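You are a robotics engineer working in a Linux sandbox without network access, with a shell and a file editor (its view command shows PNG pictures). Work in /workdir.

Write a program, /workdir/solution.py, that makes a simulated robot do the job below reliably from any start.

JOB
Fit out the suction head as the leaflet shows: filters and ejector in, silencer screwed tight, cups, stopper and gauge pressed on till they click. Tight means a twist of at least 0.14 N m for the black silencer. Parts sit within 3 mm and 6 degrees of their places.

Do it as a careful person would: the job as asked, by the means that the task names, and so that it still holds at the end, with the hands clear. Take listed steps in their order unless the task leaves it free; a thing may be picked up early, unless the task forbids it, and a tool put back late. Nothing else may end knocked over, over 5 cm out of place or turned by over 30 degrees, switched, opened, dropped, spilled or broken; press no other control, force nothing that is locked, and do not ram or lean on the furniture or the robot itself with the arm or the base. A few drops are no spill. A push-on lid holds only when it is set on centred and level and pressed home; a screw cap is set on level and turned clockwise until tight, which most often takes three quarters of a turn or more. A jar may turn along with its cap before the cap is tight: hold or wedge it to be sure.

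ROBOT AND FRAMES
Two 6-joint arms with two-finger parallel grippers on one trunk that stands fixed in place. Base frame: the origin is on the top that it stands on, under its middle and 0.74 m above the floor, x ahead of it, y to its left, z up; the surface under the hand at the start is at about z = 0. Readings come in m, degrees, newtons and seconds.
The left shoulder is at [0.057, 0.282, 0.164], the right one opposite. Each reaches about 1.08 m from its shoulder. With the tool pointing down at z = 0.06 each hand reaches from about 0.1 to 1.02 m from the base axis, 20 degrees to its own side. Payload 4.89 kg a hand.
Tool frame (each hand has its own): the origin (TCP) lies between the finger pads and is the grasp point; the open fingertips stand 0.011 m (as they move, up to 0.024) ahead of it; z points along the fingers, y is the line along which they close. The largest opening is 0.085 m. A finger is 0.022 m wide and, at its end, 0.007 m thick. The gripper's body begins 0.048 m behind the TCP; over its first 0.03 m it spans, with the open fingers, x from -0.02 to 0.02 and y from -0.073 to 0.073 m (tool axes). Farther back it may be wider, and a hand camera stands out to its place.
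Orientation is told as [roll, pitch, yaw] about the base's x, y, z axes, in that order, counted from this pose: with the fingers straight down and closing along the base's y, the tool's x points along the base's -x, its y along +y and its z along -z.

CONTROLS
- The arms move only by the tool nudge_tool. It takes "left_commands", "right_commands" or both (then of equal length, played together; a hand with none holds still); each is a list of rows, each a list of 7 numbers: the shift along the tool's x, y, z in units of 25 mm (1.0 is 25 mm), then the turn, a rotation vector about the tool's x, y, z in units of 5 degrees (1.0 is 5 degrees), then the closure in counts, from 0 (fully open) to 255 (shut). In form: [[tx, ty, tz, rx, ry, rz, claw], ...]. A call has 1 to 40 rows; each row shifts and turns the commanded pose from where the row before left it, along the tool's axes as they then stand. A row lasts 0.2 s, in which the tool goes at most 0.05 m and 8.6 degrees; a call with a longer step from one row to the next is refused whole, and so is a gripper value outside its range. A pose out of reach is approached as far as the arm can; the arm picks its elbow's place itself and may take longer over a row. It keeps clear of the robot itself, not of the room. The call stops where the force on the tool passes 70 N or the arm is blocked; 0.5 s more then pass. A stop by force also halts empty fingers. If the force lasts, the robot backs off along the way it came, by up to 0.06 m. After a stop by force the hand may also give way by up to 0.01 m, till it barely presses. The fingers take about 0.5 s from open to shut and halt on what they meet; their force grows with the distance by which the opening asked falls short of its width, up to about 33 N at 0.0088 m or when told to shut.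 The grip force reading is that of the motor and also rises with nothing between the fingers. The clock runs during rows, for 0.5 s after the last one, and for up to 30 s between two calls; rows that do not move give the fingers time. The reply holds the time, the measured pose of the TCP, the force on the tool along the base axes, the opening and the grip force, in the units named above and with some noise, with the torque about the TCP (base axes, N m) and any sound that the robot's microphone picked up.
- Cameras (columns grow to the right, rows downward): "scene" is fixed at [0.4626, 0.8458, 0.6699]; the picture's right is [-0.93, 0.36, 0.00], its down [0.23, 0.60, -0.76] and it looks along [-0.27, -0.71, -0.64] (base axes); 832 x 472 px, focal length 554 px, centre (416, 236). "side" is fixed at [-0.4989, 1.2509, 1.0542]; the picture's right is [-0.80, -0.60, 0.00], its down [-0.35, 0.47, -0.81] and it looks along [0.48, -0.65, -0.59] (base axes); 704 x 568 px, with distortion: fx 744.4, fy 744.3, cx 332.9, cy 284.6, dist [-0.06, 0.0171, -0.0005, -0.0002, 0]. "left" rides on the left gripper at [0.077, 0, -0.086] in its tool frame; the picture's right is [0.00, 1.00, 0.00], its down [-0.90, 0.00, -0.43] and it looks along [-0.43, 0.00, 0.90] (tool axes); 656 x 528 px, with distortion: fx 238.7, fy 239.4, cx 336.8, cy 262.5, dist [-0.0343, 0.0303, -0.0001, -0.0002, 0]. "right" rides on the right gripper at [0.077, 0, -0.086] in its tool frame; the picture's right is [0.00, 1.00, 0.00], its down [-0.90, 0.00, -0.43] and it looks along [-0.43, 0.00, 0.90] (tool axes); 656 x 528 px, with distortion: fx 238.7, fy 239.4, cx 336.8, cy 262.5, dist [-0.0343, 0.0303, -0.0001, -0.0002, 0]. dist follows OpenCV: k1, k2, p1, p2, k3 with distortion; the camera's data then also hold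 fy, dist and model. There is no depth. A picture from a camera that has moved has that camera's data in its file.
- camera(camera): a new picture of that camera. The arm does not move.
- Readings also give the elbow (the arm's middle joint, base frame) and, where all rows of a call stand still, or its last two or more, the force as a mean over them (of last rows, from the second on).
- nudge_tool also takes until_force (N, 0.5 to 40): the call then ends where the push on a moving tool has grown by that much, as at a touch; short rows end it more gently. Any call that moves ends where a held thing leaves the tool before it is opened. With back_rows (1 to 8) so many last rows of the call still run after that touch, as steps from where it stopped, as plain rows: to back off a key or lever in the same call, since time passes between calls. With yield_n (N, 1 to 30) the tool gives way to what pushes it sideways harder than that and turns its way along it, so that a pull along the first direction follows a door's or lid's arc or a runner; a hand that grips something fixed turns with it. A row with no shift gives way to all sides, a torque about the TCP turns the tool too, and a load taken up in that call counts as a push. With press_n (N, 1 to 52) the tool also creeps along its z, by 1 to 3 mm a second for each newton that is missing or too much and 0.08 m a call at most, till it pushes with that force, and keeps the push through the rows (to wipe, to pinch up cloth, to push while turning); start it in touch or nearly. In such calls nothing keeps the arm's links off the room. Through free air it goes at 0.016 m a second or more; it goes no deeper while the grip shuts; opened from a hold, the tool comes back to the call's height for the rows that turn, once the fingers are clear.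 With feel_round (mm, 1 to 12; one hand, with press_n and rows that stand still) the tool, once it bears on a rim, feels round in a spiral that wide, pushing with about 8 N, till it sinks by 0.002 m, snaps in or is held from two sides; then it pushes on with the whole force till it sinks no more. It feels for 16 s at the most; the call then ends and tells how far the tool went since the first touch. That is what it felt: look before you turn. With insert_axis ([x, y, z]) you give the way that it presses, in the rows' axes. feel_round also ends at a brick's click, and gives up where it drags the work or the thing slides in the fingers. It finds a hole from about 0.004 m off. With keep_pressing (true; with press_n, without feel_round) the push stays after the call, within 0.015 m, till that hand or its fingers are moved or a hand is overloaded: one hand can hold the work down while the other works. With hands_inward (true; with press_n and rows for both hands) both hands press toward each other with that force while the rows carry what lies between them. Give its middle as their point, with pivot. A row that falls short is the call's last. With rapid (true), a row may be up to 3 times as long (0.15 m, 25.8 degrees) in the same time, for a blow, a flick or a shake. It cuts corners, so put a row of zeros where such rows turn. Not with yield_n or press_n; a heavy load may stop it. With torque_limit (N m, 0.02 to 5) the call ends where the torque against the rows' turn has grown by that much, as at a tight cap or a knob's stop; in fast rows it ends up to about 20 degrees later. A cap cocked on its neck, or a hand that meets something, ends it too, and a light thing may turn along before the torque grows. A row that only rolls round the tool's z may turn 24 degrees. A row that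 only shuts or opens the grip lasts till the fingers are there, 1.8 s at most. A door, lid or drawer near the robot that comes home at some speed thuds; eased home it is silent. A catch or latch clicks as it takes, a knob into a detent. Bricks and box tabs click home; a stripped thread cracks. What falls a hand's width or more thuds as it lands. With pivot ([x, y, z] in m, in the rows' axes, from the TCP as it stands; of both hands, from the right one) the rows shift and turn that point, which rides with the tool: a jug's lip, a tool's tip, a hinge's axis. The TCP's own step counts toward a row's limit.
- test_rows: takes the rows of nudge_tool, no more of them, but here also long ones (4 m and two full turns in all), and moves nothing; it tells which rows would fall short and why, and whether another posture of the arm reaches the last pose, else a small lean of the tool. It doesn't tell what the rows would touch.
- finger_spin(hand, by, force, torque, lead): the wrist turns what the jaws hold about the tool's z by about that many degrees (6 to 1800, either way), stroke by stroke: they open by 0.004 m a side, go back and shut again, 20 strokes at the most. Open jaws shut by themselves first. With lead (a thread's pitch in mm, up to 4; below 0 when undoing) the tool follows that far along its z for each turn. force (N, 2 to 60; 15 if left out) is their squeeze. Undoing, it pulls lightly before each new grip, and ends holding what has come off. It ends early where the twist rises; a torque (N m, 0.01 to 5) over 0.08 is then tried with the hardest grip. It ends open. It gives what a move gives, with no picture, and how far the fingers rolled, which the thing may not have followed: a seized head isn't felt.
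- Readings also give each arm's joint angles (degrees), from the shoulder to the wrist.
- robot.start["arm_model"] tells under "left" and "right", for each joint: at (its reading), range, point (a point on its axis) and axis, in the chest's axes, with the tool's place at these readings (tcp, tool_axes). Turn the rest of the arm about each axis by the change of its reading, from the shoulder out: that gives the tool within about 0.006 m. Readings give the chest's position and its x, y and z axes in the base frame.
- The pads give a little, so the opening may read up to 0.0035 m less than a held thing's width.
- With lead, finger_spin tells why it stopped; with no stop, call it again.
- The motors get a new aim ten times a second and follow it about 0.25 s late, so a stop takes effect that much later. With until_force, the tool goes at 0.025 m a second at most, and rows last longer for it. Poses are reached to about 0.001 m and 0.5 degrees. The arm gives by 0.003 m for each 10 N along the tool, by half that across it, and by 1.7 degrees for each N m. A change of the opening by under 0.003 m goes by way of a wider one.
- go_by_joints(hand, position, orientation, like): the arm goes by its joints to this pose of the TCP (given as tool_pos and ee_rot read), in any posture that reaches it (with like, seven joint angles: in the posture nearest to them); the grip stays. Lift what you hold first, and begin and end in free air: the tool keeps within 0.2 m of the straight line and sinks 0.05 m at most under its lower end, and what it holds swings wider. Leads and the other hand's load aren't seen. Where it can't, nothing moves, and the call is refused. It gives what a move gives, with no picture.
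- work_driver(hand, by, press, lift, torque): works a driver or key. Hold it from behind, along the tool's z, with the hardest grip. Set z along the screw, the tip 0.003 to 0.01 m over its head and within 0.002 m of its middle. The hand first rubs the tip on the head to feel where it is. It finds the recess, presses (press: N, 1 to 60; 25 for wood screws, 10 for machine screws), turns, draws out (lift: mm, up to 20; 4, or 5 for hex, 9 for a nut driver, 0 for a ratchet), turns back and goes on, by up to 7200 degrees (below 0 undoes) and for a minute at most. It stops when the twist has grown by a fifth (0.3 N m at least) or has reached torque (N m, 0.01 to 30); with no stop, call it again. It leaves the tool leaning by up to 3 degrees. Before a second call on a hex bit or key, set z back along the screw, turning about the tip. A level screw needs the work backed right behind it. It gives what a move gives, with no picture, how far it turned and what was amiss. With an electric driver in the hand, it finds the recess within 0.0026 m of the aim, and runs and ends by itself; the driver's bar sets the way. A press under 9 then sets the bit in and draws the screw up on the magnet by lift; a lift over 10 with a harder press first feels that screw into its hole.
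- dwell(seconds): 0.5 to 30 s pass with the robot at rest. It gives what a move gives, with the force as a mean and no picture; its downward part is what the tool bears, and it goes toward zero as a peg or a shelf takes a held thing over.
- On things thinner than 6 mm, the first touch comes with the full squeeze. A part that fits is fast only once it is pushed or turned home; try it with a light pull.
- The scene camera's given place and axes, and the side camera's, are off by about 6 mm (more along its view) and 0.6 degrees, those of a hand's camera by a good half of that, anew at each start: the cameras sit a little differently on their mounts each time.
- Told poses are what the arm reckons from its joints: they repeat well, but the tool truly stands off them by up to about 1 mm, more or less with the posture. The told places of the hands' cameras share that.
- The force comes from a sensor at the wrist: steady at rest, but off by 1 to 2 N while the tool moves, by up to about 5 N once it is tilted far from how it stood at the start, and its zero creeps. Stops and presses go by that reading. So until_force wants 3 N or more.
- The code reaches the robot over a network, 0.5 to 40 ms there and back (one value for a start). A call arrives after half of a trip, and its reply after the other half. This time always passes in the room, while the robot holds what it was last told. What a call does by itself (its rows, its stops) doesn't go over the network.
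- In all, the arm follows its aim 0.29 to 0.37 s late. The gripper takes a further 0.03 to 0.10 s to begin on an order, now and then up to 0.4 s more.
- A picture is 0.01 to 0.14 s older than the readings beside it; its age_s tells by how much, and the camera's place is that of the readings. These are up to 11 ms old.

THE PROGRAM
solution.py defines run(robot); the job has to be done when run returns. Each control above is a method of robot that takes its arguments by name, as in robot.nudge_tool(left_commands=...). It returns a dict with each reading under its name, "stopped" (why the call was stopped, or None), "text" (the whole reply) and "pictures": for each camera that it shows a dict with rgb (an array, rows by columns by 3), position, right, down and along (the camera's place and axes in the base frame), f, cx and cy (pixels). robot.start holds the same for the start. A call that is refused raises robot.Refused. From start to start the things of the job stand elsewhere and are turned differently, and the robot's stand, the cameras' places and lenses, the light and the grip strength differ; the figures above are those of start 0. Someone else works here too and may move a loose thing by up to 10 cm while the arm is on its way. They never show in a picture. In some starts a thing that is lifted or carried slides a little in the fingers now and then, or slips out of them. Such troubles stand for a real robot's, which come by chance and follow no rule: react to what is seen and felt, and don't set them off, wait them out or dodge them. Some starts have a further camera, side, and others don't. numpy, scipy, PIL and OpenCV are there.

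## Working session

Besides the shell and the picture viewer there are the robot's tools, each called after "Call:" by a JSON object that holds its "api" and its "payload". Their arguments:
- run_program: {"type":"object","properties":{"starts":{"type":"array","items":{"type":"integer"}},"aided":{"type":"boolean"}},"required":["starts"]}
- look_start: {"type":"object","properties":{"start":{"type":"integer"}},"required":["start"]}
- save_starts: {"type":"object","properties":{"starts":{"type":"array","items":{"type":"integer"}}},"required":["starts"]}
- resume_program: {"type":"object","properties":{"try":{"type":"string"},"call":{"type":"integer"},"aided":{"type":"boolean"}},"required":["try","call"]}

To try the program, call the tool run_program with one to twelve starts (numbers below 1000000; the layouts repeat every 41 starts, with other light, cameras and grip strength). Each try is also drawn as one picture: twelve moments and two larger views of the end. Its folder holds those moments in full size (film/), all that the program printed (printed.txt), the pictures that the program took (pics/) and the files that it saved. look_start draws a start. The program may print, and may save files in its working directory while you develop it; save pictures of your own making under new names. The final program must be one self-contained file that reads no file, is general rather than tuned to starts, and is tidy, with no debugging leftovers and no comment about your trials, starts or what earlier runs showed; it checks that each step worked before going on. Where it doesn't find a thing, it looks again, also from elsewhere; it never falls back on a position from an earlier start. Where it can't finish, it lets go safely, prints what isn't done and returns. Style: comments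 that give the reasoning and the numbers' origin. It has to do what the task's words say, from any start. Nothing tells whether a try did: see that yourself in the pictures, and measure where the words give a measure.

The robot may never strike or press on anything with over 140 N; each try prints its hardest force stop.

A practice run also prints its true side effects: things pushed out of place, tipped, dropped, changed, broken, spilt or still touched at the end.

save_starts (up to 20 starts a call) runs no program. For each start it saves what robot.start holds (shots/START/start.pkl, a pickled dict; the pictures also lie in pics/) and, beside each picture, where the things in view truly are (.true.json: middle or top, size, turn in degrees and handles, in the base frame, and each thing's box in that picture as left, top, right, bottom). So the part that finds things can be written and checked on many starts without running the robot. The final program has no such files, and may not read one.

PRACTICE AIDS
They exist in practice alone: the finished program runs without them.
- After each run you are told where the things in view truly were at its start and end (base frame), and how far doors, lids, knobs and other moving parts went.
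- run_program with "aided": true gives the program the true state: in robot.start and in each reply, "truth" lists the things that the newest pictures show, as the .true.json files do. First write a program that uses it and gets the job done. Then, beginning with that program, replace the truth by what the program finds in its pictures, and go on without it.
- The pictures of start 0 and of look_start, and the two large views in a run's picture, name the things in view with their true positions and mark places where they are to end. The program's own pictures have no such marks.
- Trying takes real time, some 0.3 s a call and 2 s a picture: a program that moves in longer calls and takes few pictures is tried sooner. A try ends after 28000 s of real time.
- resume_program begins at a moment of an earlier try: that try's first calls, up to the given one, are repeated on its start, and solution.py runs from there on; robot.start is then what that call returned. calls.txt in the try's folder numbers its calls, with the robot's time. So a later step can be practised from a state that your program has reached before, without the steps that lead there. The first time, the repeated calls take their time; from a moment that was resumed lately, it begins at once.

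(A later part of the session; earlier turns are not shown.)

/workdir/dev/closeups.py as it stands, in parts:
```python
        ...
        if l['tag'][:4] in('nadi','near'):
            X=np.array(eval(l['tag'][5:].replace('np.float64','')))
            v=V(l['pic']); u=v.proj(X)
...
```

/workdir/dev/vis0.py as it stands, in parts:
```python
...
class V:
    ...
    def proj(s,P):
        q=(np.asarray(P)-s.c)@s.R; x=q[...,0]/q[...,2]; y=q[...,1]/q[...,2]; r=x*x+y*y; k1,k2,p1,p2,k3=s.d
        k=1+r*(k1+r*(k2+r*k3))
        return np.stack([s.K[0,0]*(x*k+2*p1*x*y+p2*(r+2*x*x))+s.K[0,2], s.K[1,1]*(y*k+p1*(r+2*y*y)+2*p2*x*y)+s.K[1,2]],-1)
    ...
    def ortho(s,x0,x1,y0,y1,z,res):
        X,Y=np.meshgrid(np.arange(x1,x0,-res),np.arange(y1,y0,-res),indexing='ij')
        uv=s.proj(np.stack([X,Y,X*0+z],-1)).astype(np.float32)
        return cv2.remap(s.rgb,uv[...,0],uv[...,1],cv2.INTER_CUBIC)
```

View /workdir/pics/a.png

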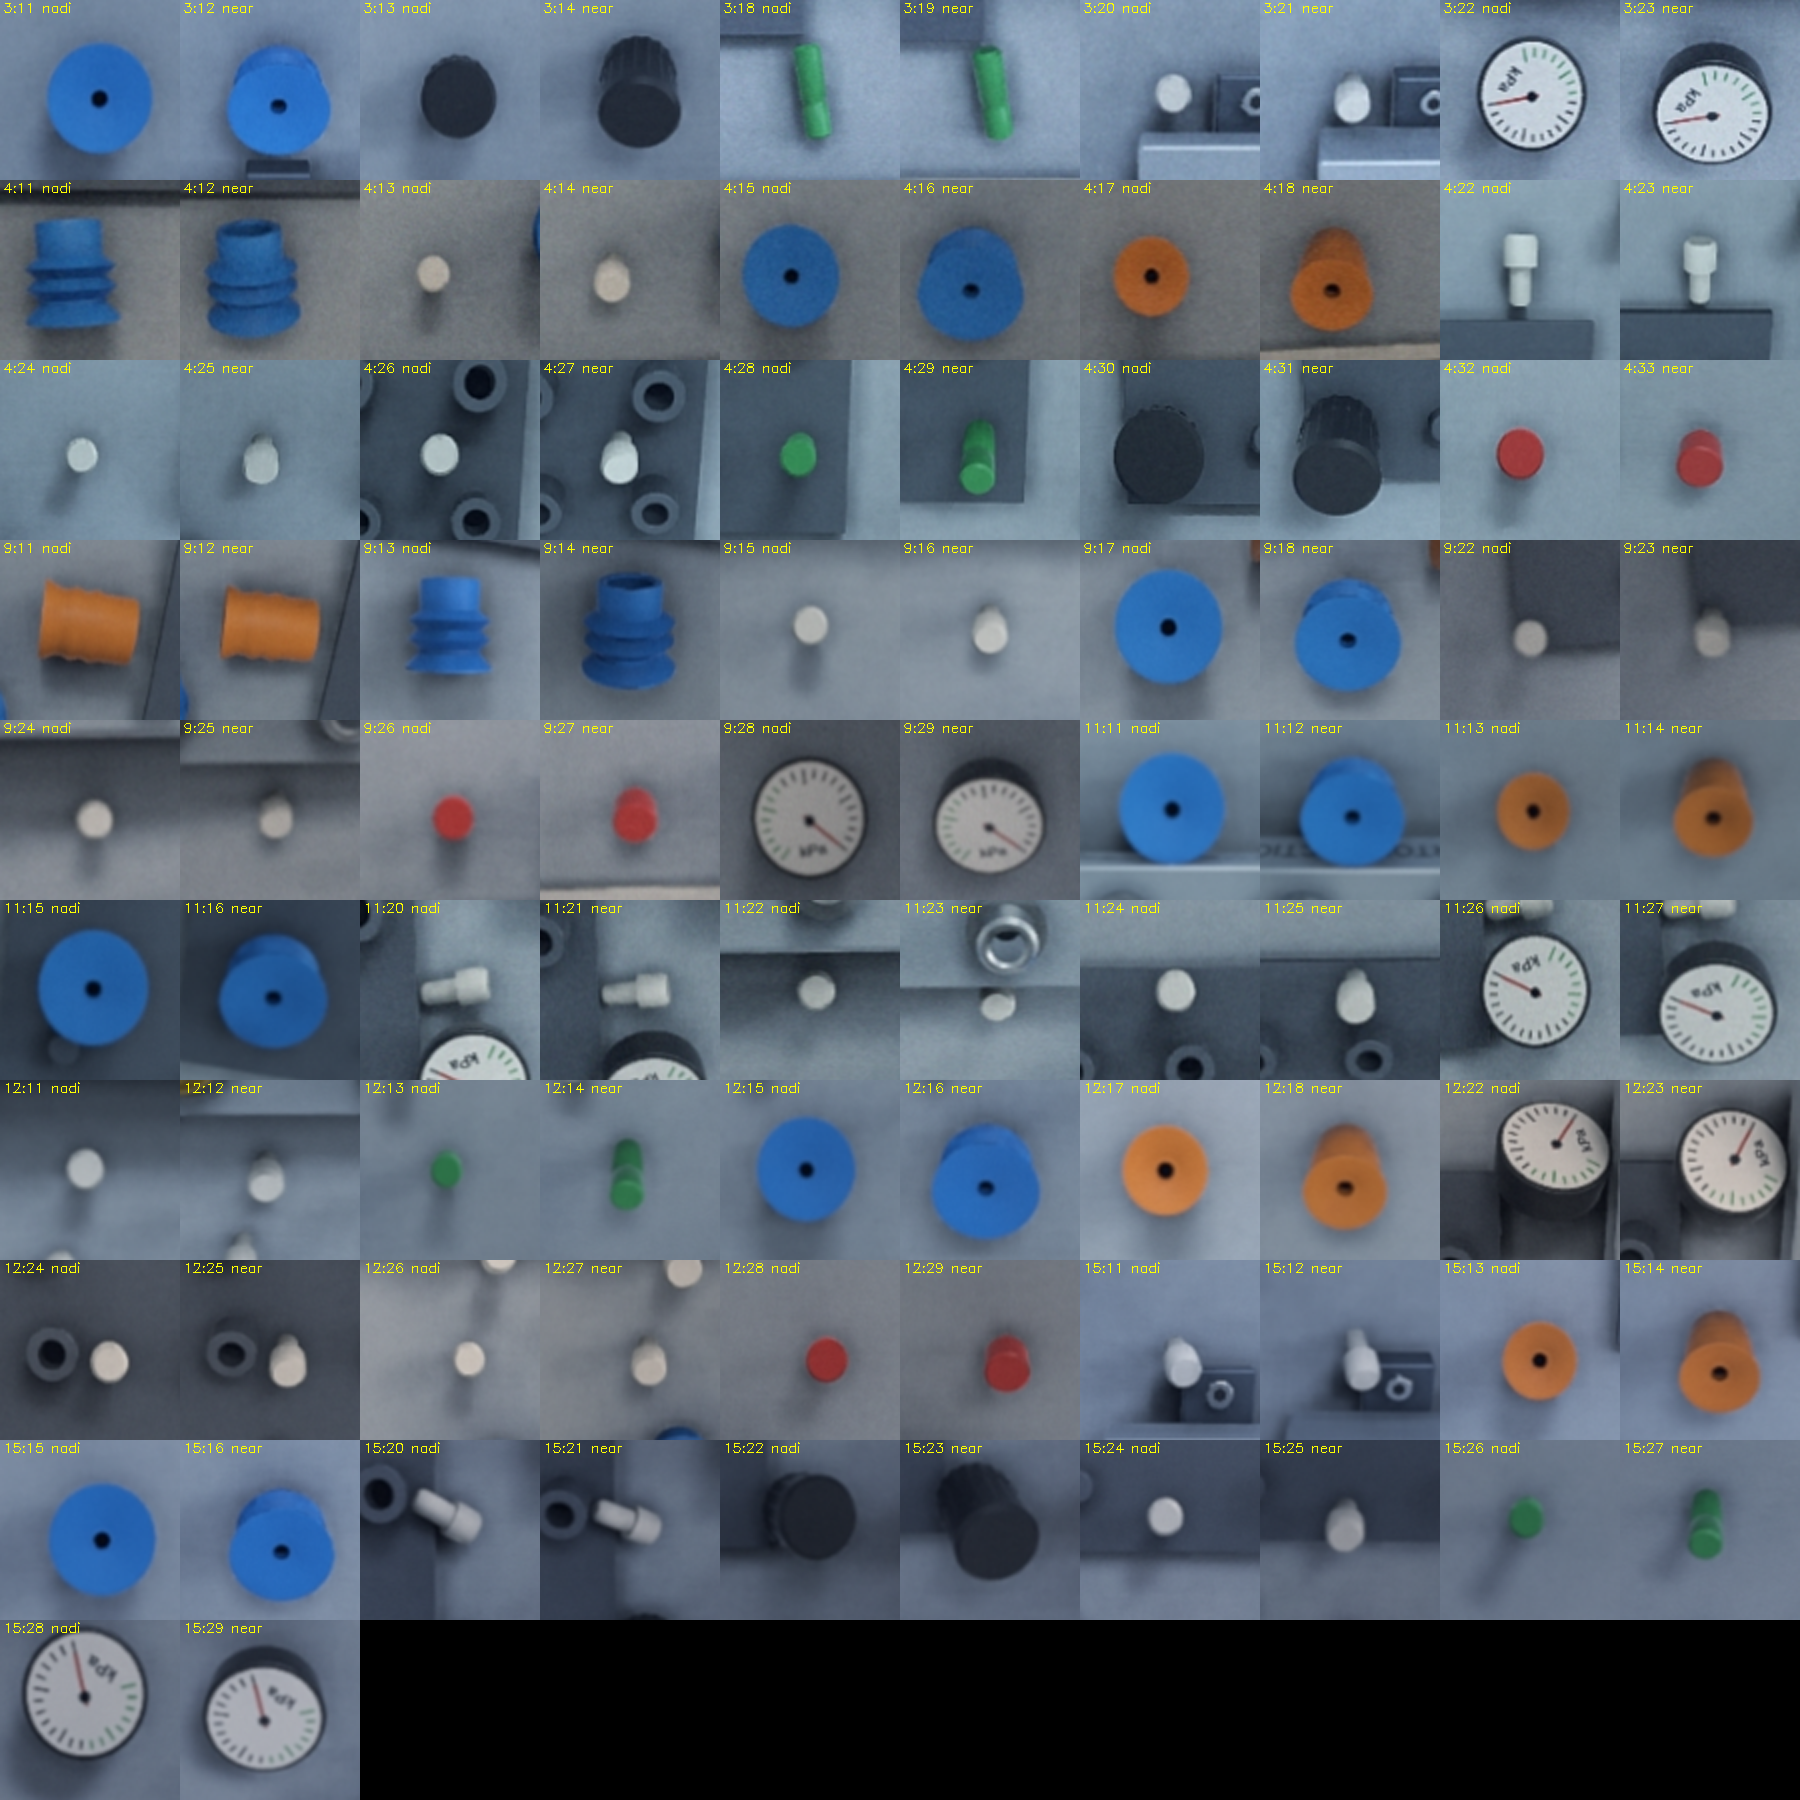

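View /workdir/pics/b.png

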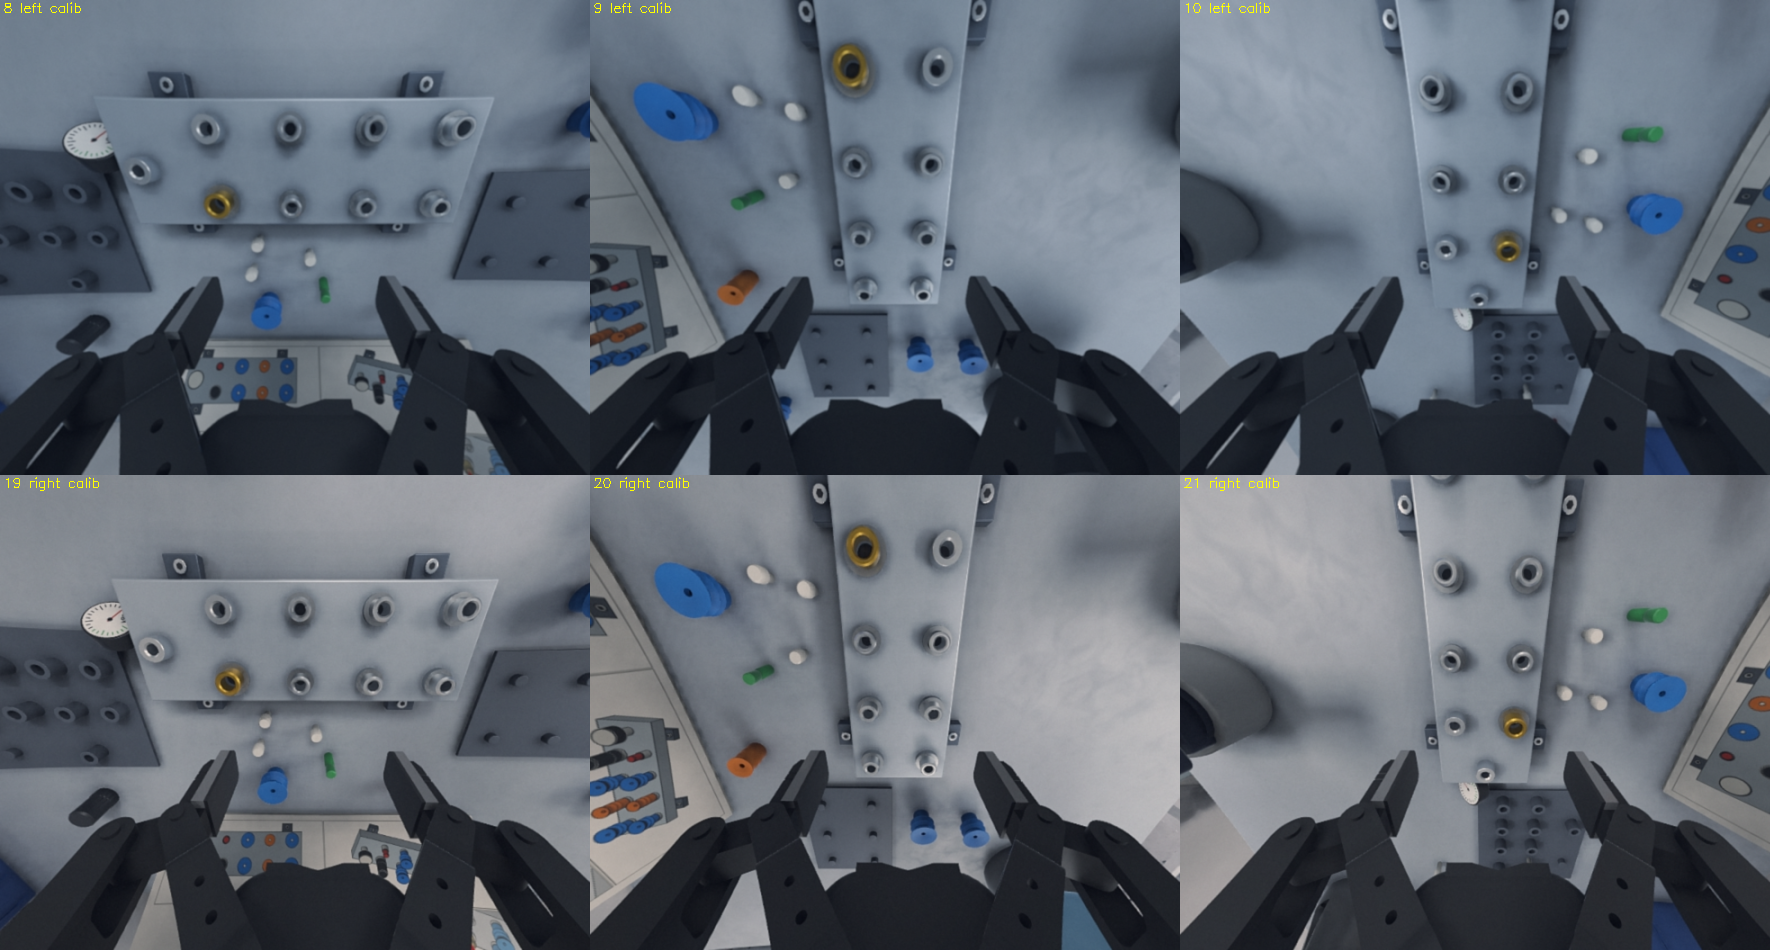

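```bash
cd /workdir; cat dev/t4.py | head -60; python - <<'E'
import pickle,cv2,numpy as np
exec(open('dev/vis0.py').read())
PORT=np.array([[0,-114.5],[-28,-58],[27,-58]]+[[x,y] for y in(0,58.5,118) for x in(-28,28)])/1000
H={3:(0.2845,0.002),4:(0.2305,0.095),9:(0.2275,-0.008),11:(0.2826,0.001),12:(0.287,0.054),15:(0.278,0.141)}
rows=[]
for s in (3,4,9,15):
    L=[l for l in pickle.load(open(f'runs/007_start{s}/log.pkl','rb')) if l['tag']=='calib']
    for l in (L[0],L[4]):
        v=V(l['pic']); row=[]
        for p in PORT+H[s]:
            row.append(v.ortho(p[0]-.018,p[0]+.018,p[1]-.018,p[1]+.018,0.049,0.0002)[:180,:180,::-1])
        rows.append(np.hstack(row))
cv2.imwrite('pics/a.png',np.vstack(rows))
E
```

```text
import numpy as np,pickle,glob
from scipy.spatial.transform import Rotation as Rot
from scipy.optimize import least_squares
from lib0 import rpy
Z=np.array([0,0,1.])
def fk(q,m,c):
    q=np.radians(q); er=np.array([np.cos(q[0]),np.sin(q[0]),0]); et=np.cross(Z,er)
    lean=lambda a:np.sin(a)*er+np.cos(a)*Z
    ph=q[1]+q[2]-q[3]; u=lean(ph+np.pi/2); d=-lean(ph)
    W=np.array([0.06,-0.42,c[0]])+c[1]*lean(q[1])+c[2]*lean(q[1]+q[2])+c[3]*et+c[4]*u
    a=np.sin(q[4])*d+np.cos(q[4])*et
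    x=-u*np.cos(q[5])-np.cross(a,u)*np.sin(q[5])
    M=np.diag([1,m,1.]); return M@(W+c[5]*a), M@np.c_[x,np.cross(a,x),a]@M
D=[]
for f in glob.glob('../runs/*/log.pkl'):
    D+=[l['last'] for l in pickle.load(open(f,'rb'))]
D+=[pickle.load(open(f,'rb')) for f in glob.glob('../shots/*/start.pkl')]
def res(c):
    r=[]
    for d in D:
        for h,m in(('left',-1),('right',1)):
            q=np.delete(d[h+'_joint angles'],2); p,R=fk(q,m,c)
            r.append(np.r_[(p-d[h+'_tool_pos'])*1000,np.degrees(Rot.from_matrix(R.T@rpy(*d[h+'_ee_rot'])).as_rotvec())])
    return np.array(r)
c0=np.array([.164,.425,.392,.134,.1,.242]); print(np.abs(res(c0)).max(0),res(c0).mean(0))
s=least_squares(lambda c:res(c)[:,:3].ravel(),c0); print(s.x,np.abs(res(s.x)).max(0))
```

View /workdir/pics/a.png

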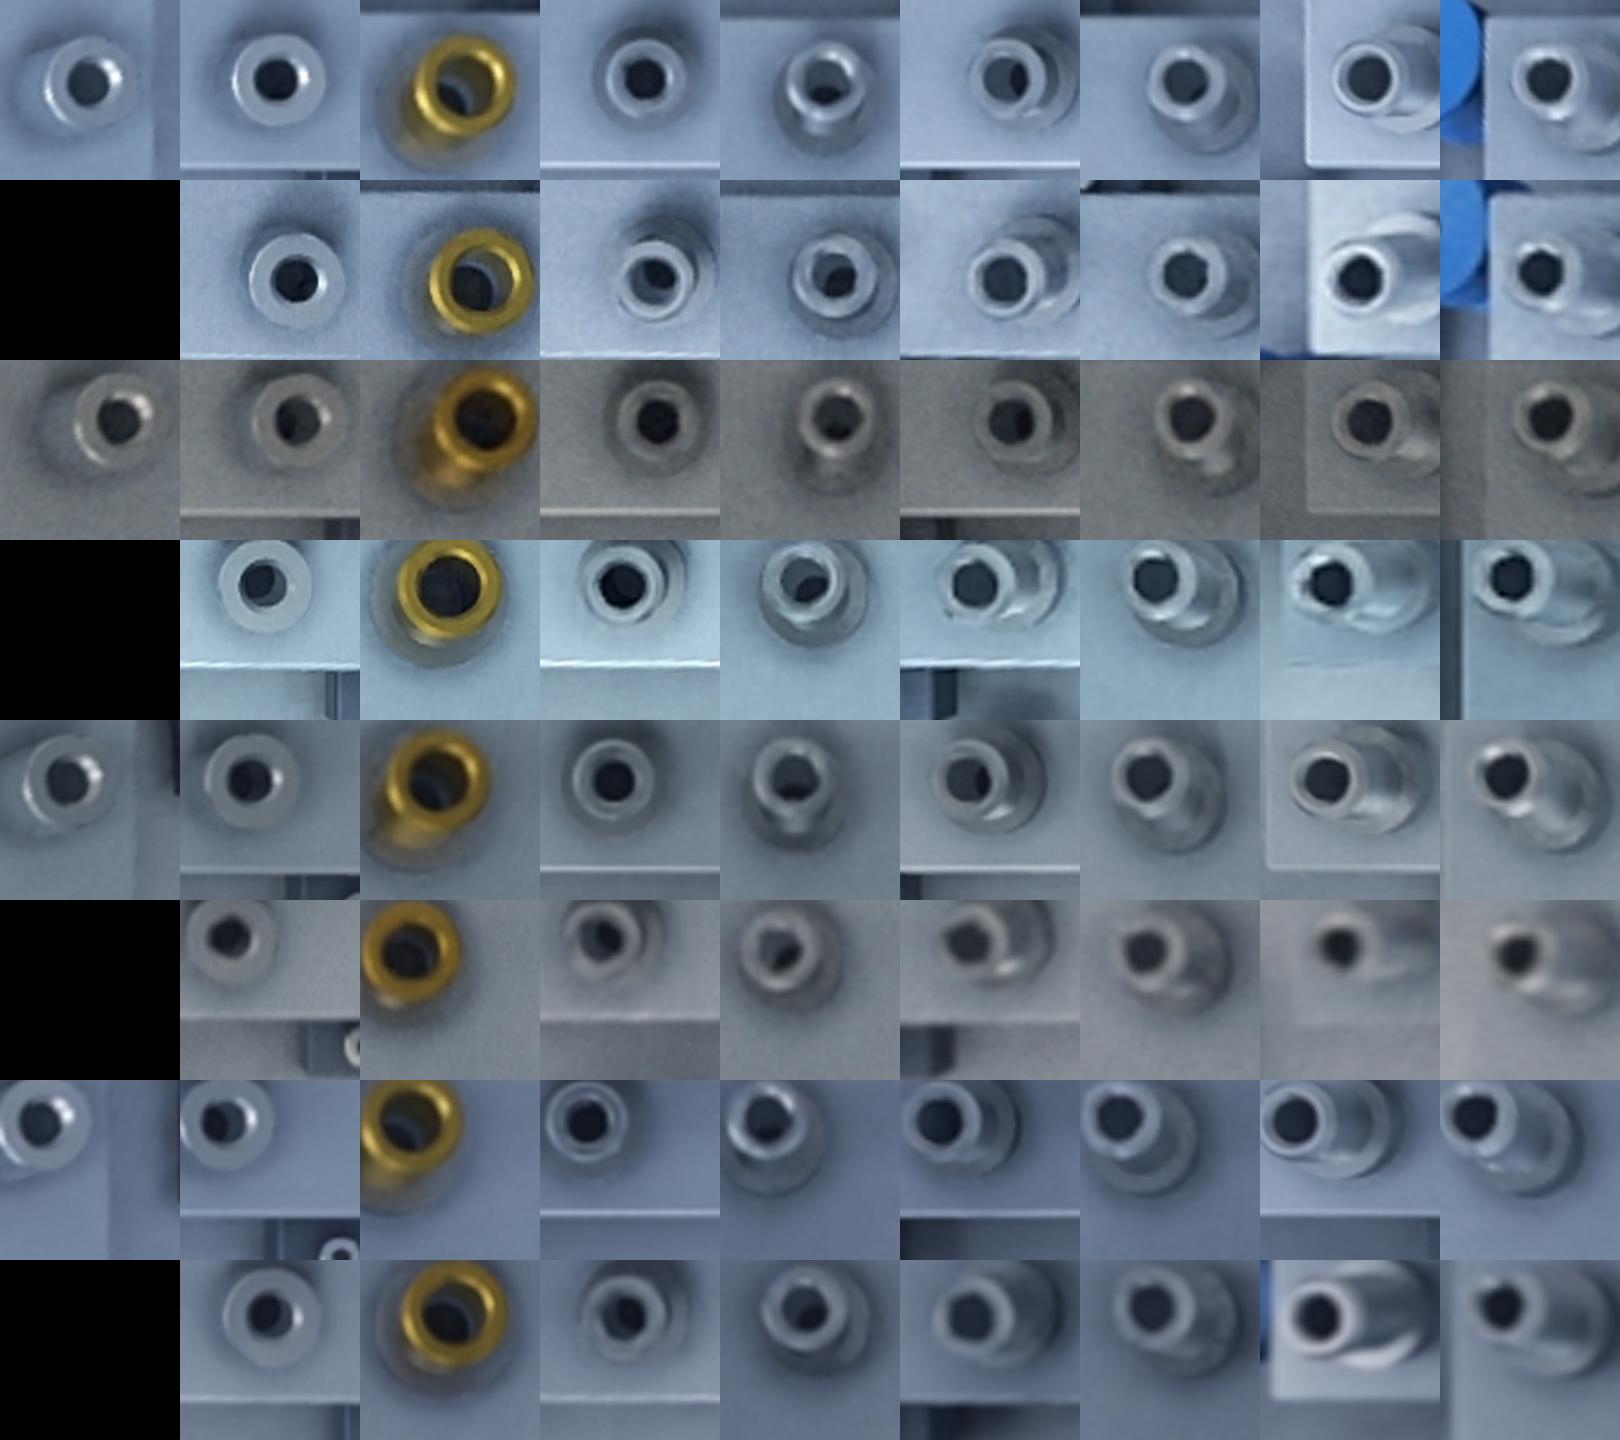

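```bash
cd /workdir; python - <<'E'
import pickle,cv2,numpy as np
exec(open('dev/vis0.py').read())
ims=[]
for s,i,ang in ((4,11,0),(9,13,0),(9,11,0),(4,22,0),(11,20,0),(3,18,0)):
    l=pickle.load(open(f'runs/007_start{s}/log.pkl','rb'))[i]
    X=np.array(eval(l['tag'][5:].replace('np.float64','')))
    t=[t for t in l['truth'] if np.allclose(t['centre'],X)][0]; print(t)
    v=V(l['pic']); im=v.ortho(X[0]-.028,X[0]+.028,X[1]-.028,X[1]+.028,X[2],0.0001)[:560,:560,::-1].copy()
    for k in range(30,560,50):
        for j in range(30,560,50): cv2.circle(im,(k,j),1,(0,0,255),-1)
    ims.append(im)
cv2.imwrite('pics/a.png',np.vstack([np.hstack(ims[:3]),np.hstack(ims[3:])]))
E
ls runs/004_start0/pics | wc -l; python -c "
import pickle
for r in ('004','005','006'):
    L=pickle.load(open(f'/workdir/runs/{r}_start0/log.pkl','rb'))
    print(r,[(i,l['tag'],l['cam'][0]) for i,l in enumerate(L)])
"
```

```text
{'name': 'large suction cup', 'centre': [0.37, 0.416, 0.016], 'size': [0.035, 0.035, 0.033], 'yaw': 96.0, 'tilt': 85, 'foot_top_z': [-0.01, 0.042]}
{'name': 'large suction cup', 'centre': [0.448, 0.312, 0.016], 'size': [0.035, 0.035, 0.033], 'yaw': -94.0, 'tilt': 85, 'foot_top_z': [-0.01, 0.042]}
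{'name': 'small suction cup', 'centre': [0.312, 0.192, 0.012], 'size': [0.027, 0.027, 0.033], 'yaw': -5.0, 'tilt': 86, 'foot_top_z': [-0.008, 0.032]}
{'name': 'white filter', 'centre': [0.207, -0.112, 0.006], 'size': [0.012, 0.012, 0.024], 'yaw': -91.0, 'tilt': 90, 'foot_top_z': [-0.003, 0.015]}
{'name': 'white filter', 'centre': [0.38, -0.169, 0.006], 'size': [0.012, 0.012, 0.024], 'yaw': 10.0, 'tilt': 80, 'foot_top_z': [-0.002, 0.014]}
{'name': 'green ejector cartridge', 'centre': [0.456, -0.18, 0.005], 'size': [0.011, 0.011, 0.036], 'yaw': 99.0, 'tilt': 90, 'foot_top_z': [-0.002, 0.013]}
34
004 [(0, 'filter', 'r'), (1, 'ejector', 'r'), (2, 'gauge', 'r'), (3, 'port', 'r'), (4, 'port', 'r'), (5, 'port', 'r'), (6, 'port', 'r'), (7, 'stopper', 'r'), (8, 'large', 'r'), (9, 'smalllying', 'l'), (10, 'largelying', 'l'), (11, 'small', 'l'), (12, 'silencer', 'l')]
005 [(0, 'pre', 'r'), (1, 'grip', 'r'), (2, 'held', 'r'), (3, 'over', 'r'), (4, 'in', 'r'), (5, 'done', 'r'), (6, 'pre', 'r'), (7, 'grip', 'r'), (8, 'held', 'r'), (9, 'over', 'r'), (10, 'in', 'r'), (11, 'done', 'r'), (12, 'pre', 'r'), (13, 'grip', 'r'), (14, 'held', 'r'), (15, 'over', 'r'), (16, 'in', 'r'), (17, 'pressed', 'r'), (18, 'done', 'r')]
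006 [(0, 'pre', 'r'), (1, 'held', 'r'), (2, 'touch', 'r'), (3, 'in', 'r'), (4, 'done', 'r'), (5, 'pre', 'r'), (6, 'held', 'r'), (7, 'touch', 'r'), (8, 'in', 'r'), (9, 'done', 'r'), (10, 'pre', 'r'), (11, 'held', 'r'), (12, 'touch', 'r'), (13, 'in', 'r'), (14, 'done', 'r'), (15, 'pre', 'r'), (16, 'held', 'r'), (17, 'touch', 'r'), (18, 'in', 'r'), (19, 'done', 'r'), (20, 'pre', 'r'), (21, 'held', 'r'), (22, 'touch', 'r'), (23, 'in', 'r'), (24, 'spun', 'r'), (25, 'spun', 'r'), (26, 'spun', 'r'), (27, 'pre', 'r'), (28, 'held', 'r'), (29, 'touch', 'r'), (30, 'in', 'r'), (31, 'done', 'r'), (32, 'pre', 'r'), (33, 'held', 'r'), (34, 'touch', 'r'), (35, 'in', 'r'), (36, 'done', 'r'), (37, 'pre', 'r'), (38, 'held', 'r'), (39, 'touch', 'r'), (40, 'in', 'r'), (41, 'done', 'r'), (42, 'all', 'r')]
```

View /workdir/pics/a.png

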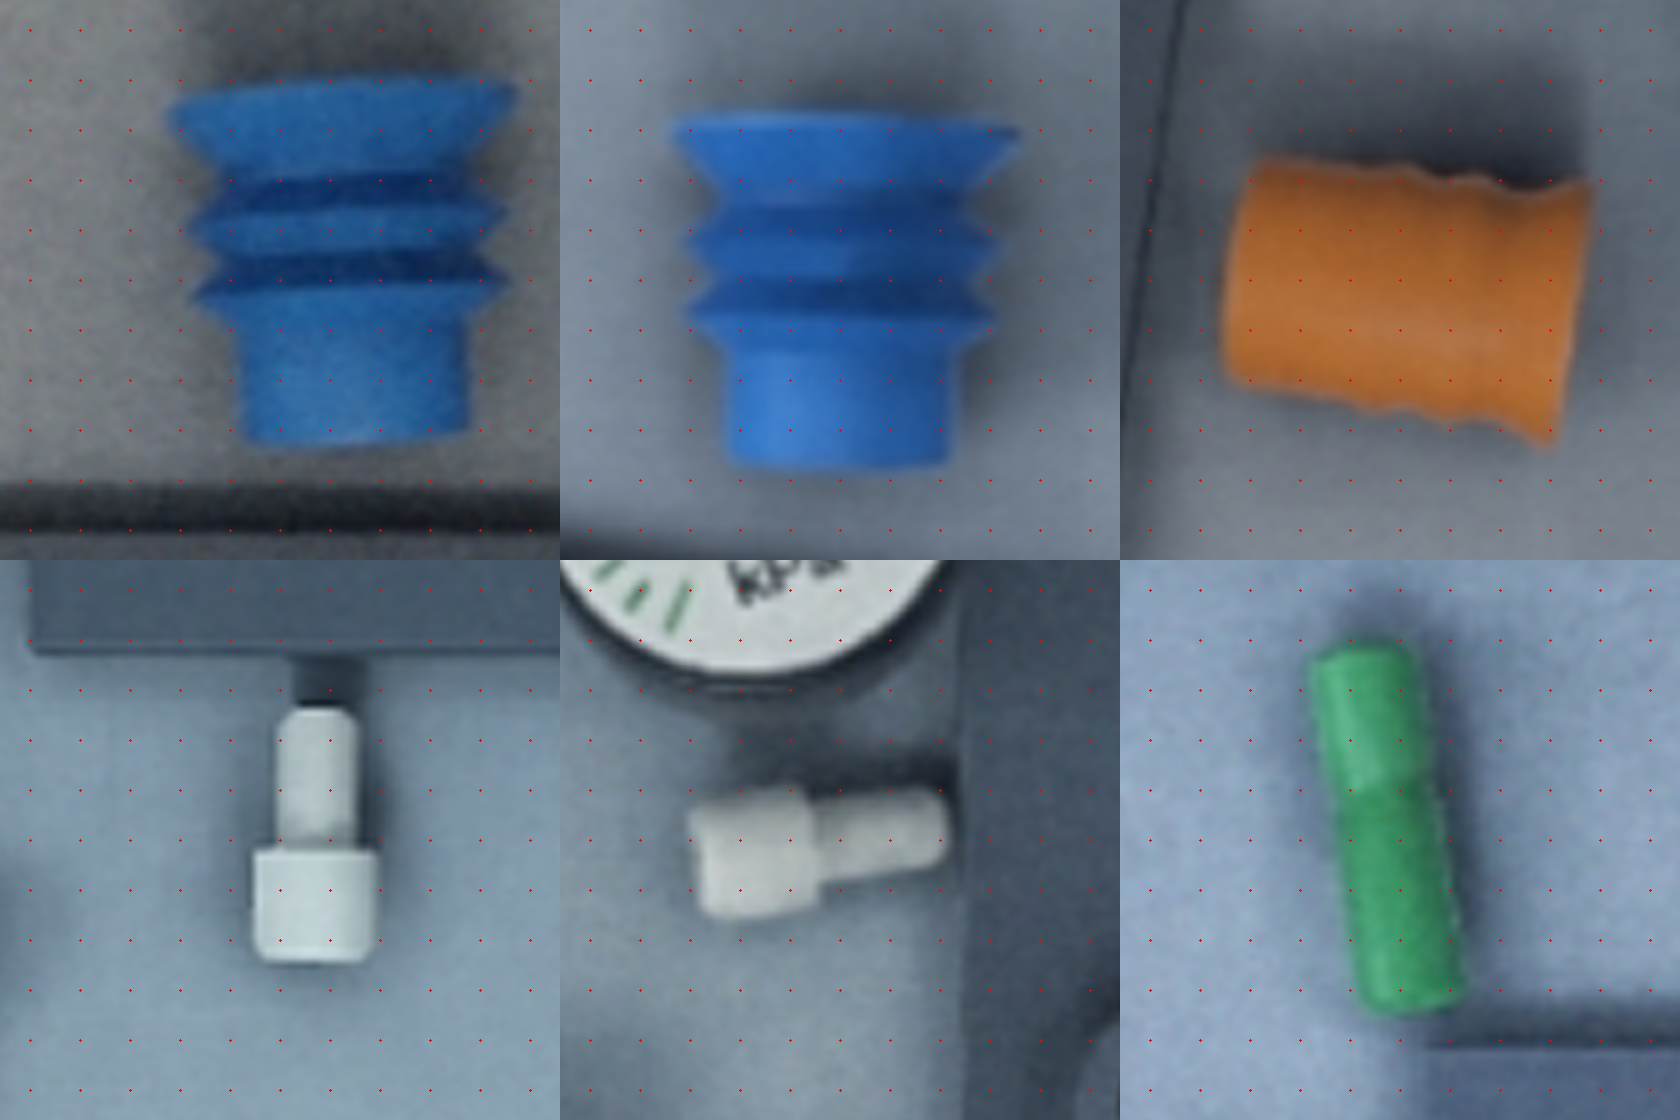

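```bash
cd /workdir; python - <<'E'
import pickle,cv2,numpy as np
exec(open('dev/vis0.py').read())
ims=[]
L=pickle.load(open('runs/004_start0/log.pkl','rb'))
for i,n in ((0,'white'),(1,'green'),(2,'vacuum'),(7,'red'),(12,'black'),(9,'small')):
    l=L[i]; v=V(l['pic']); c=[t for t in l['truth'] if t['name'].startswith(n)]
    t=min(c,key=lambda t:np.linalg.norm(v.c-t['centre'])); u=v.proj(np.array(t['centre']))
    ims.append(cv2.resize(cv2.getRectSubPix(v.rgb,(100,100),tuple(map(float,u)))[...,::-1],(300,300),interpolation=cv2.INTER_CUBIC))
L=pickle.load(open('runs/006_start0/log.pkl','rb'))
for idx in ((1,11,16,21,28,33),(2,12,17,22,29,34),(4,14,19,26,31,36)):
  for i in idx:
    ims.append(cv2.resize(L[i]['pic']['rgb'][235:385,262:412,::-1],(300,300),interpolation=cv2.INTER_CUBIC))
cv2.imwrite('pics/a.png',np.vstack([np.hstack(ims[k:k+6]) for k in range(0,len(ims),6)]))
E
```

```text
Traceback (most recent call last):
  File "<stdin>", line 6, in <module>
TypeError: 'NoneType' object is not iterable
```

View /workdir/pics/a.png

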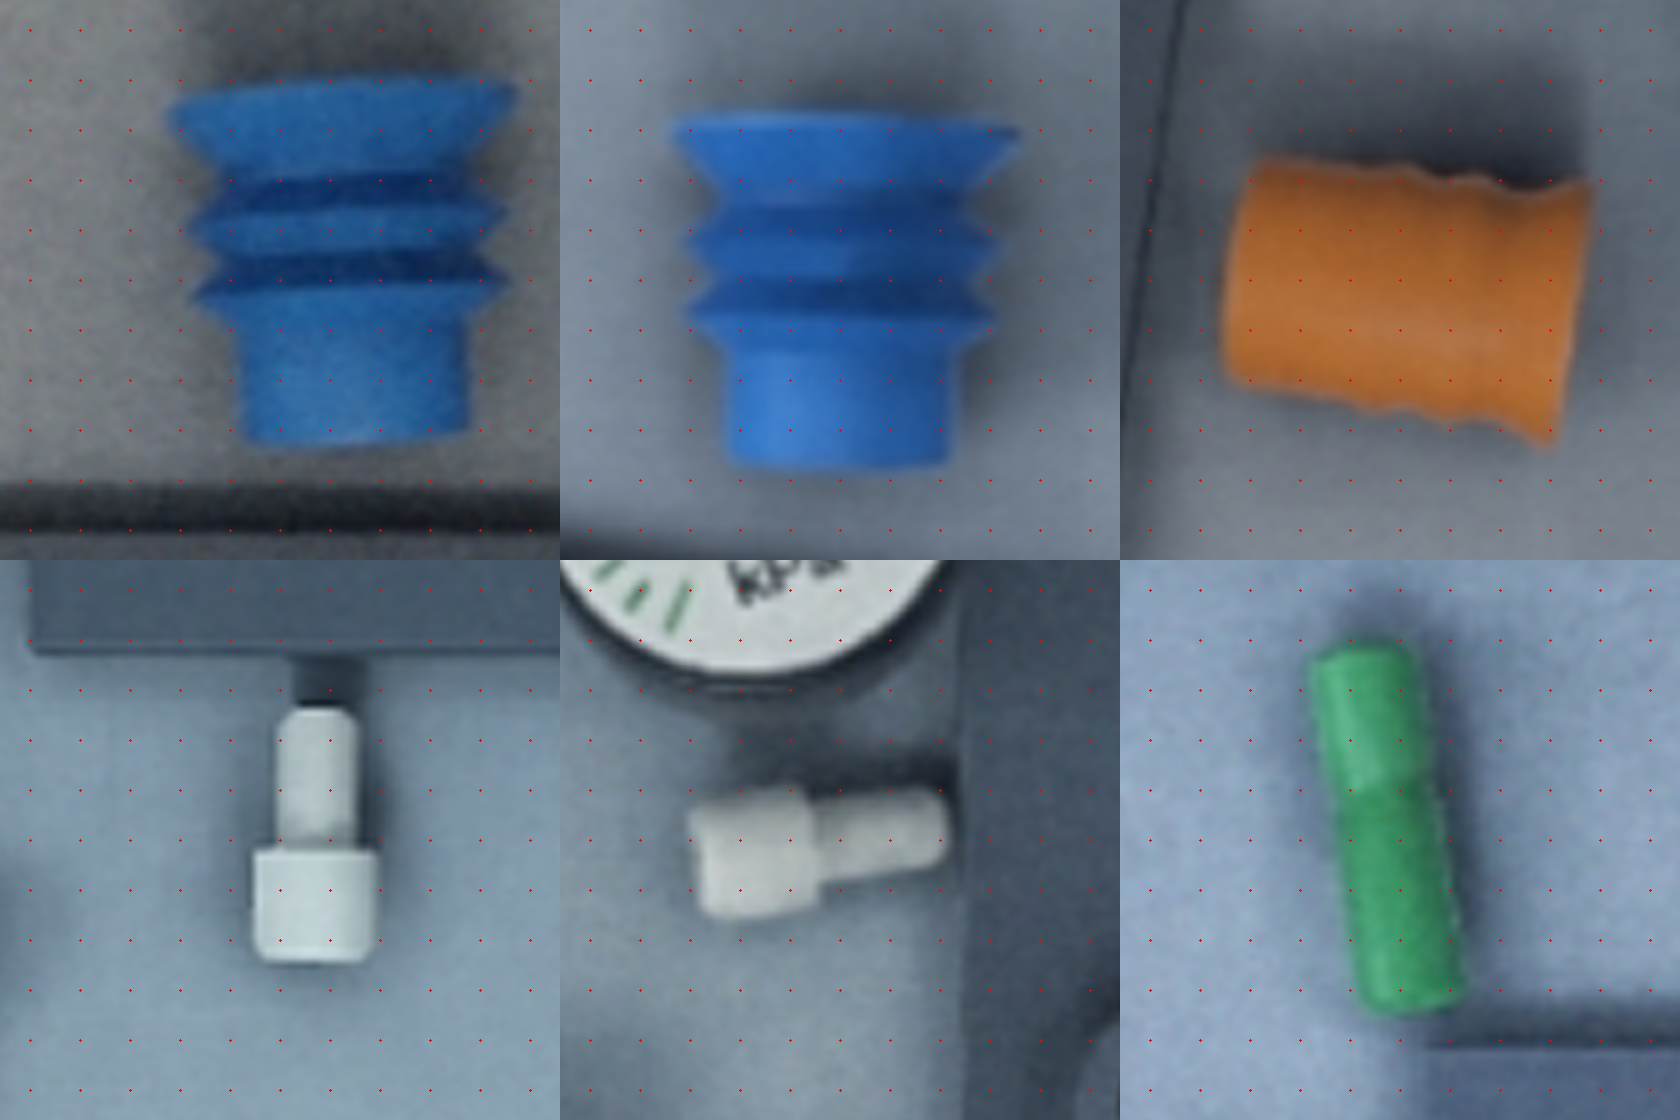

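```bash
cd /workdir; python - <<'E'
import pickle,cv2,numpy as np,json
exec(open('dev/vis0.py').read())
ims=[]
T=json.load(open('shots/0/pics/000_scene.true.json'))['things']
L=pickle.load(open('runs/004_start0/log.pkl','rb'))
for i,n in ((0,'white'),(1,'green'),(2,'vacuum'),(7,'red'),(12,'black'),(9,'small')):
    l=L[i]; v=V(l['pic']); c=[t for t in T if t['name'].startswith(n)]
    t=min(c,key=lambda t:np.linalg.norm(v.c-t['centre'])); u=v.proj(np.array(t['centre']))
    ims.append(cv2.resize(cv2.getRectSubPix(v.rgb,(100,100),tuple(map(float,u)))[...,::-1],(300,300),interpolation=cv2.INTER_CUBIC))
L=pickle.load(open('runs/006_start0/log.pkl','rb'))
for idx in ((1,11,16,21,28,33),(2,12,17,22,29,34),(4,14,19,26,31,36)):
  for i in idx:
    ims.append(cv2.resize(L[i]['pic']['rgb'][235:385,262:412,::-1],(300,300),interpolation=cv2.INTER_CUBIC))
cv2.imwrite('pics/a.png',np.vstack([np.hstack(ims[k:k+6]) for k in range(0,len(ims),6)]))
E
```

```text
(no output)
```

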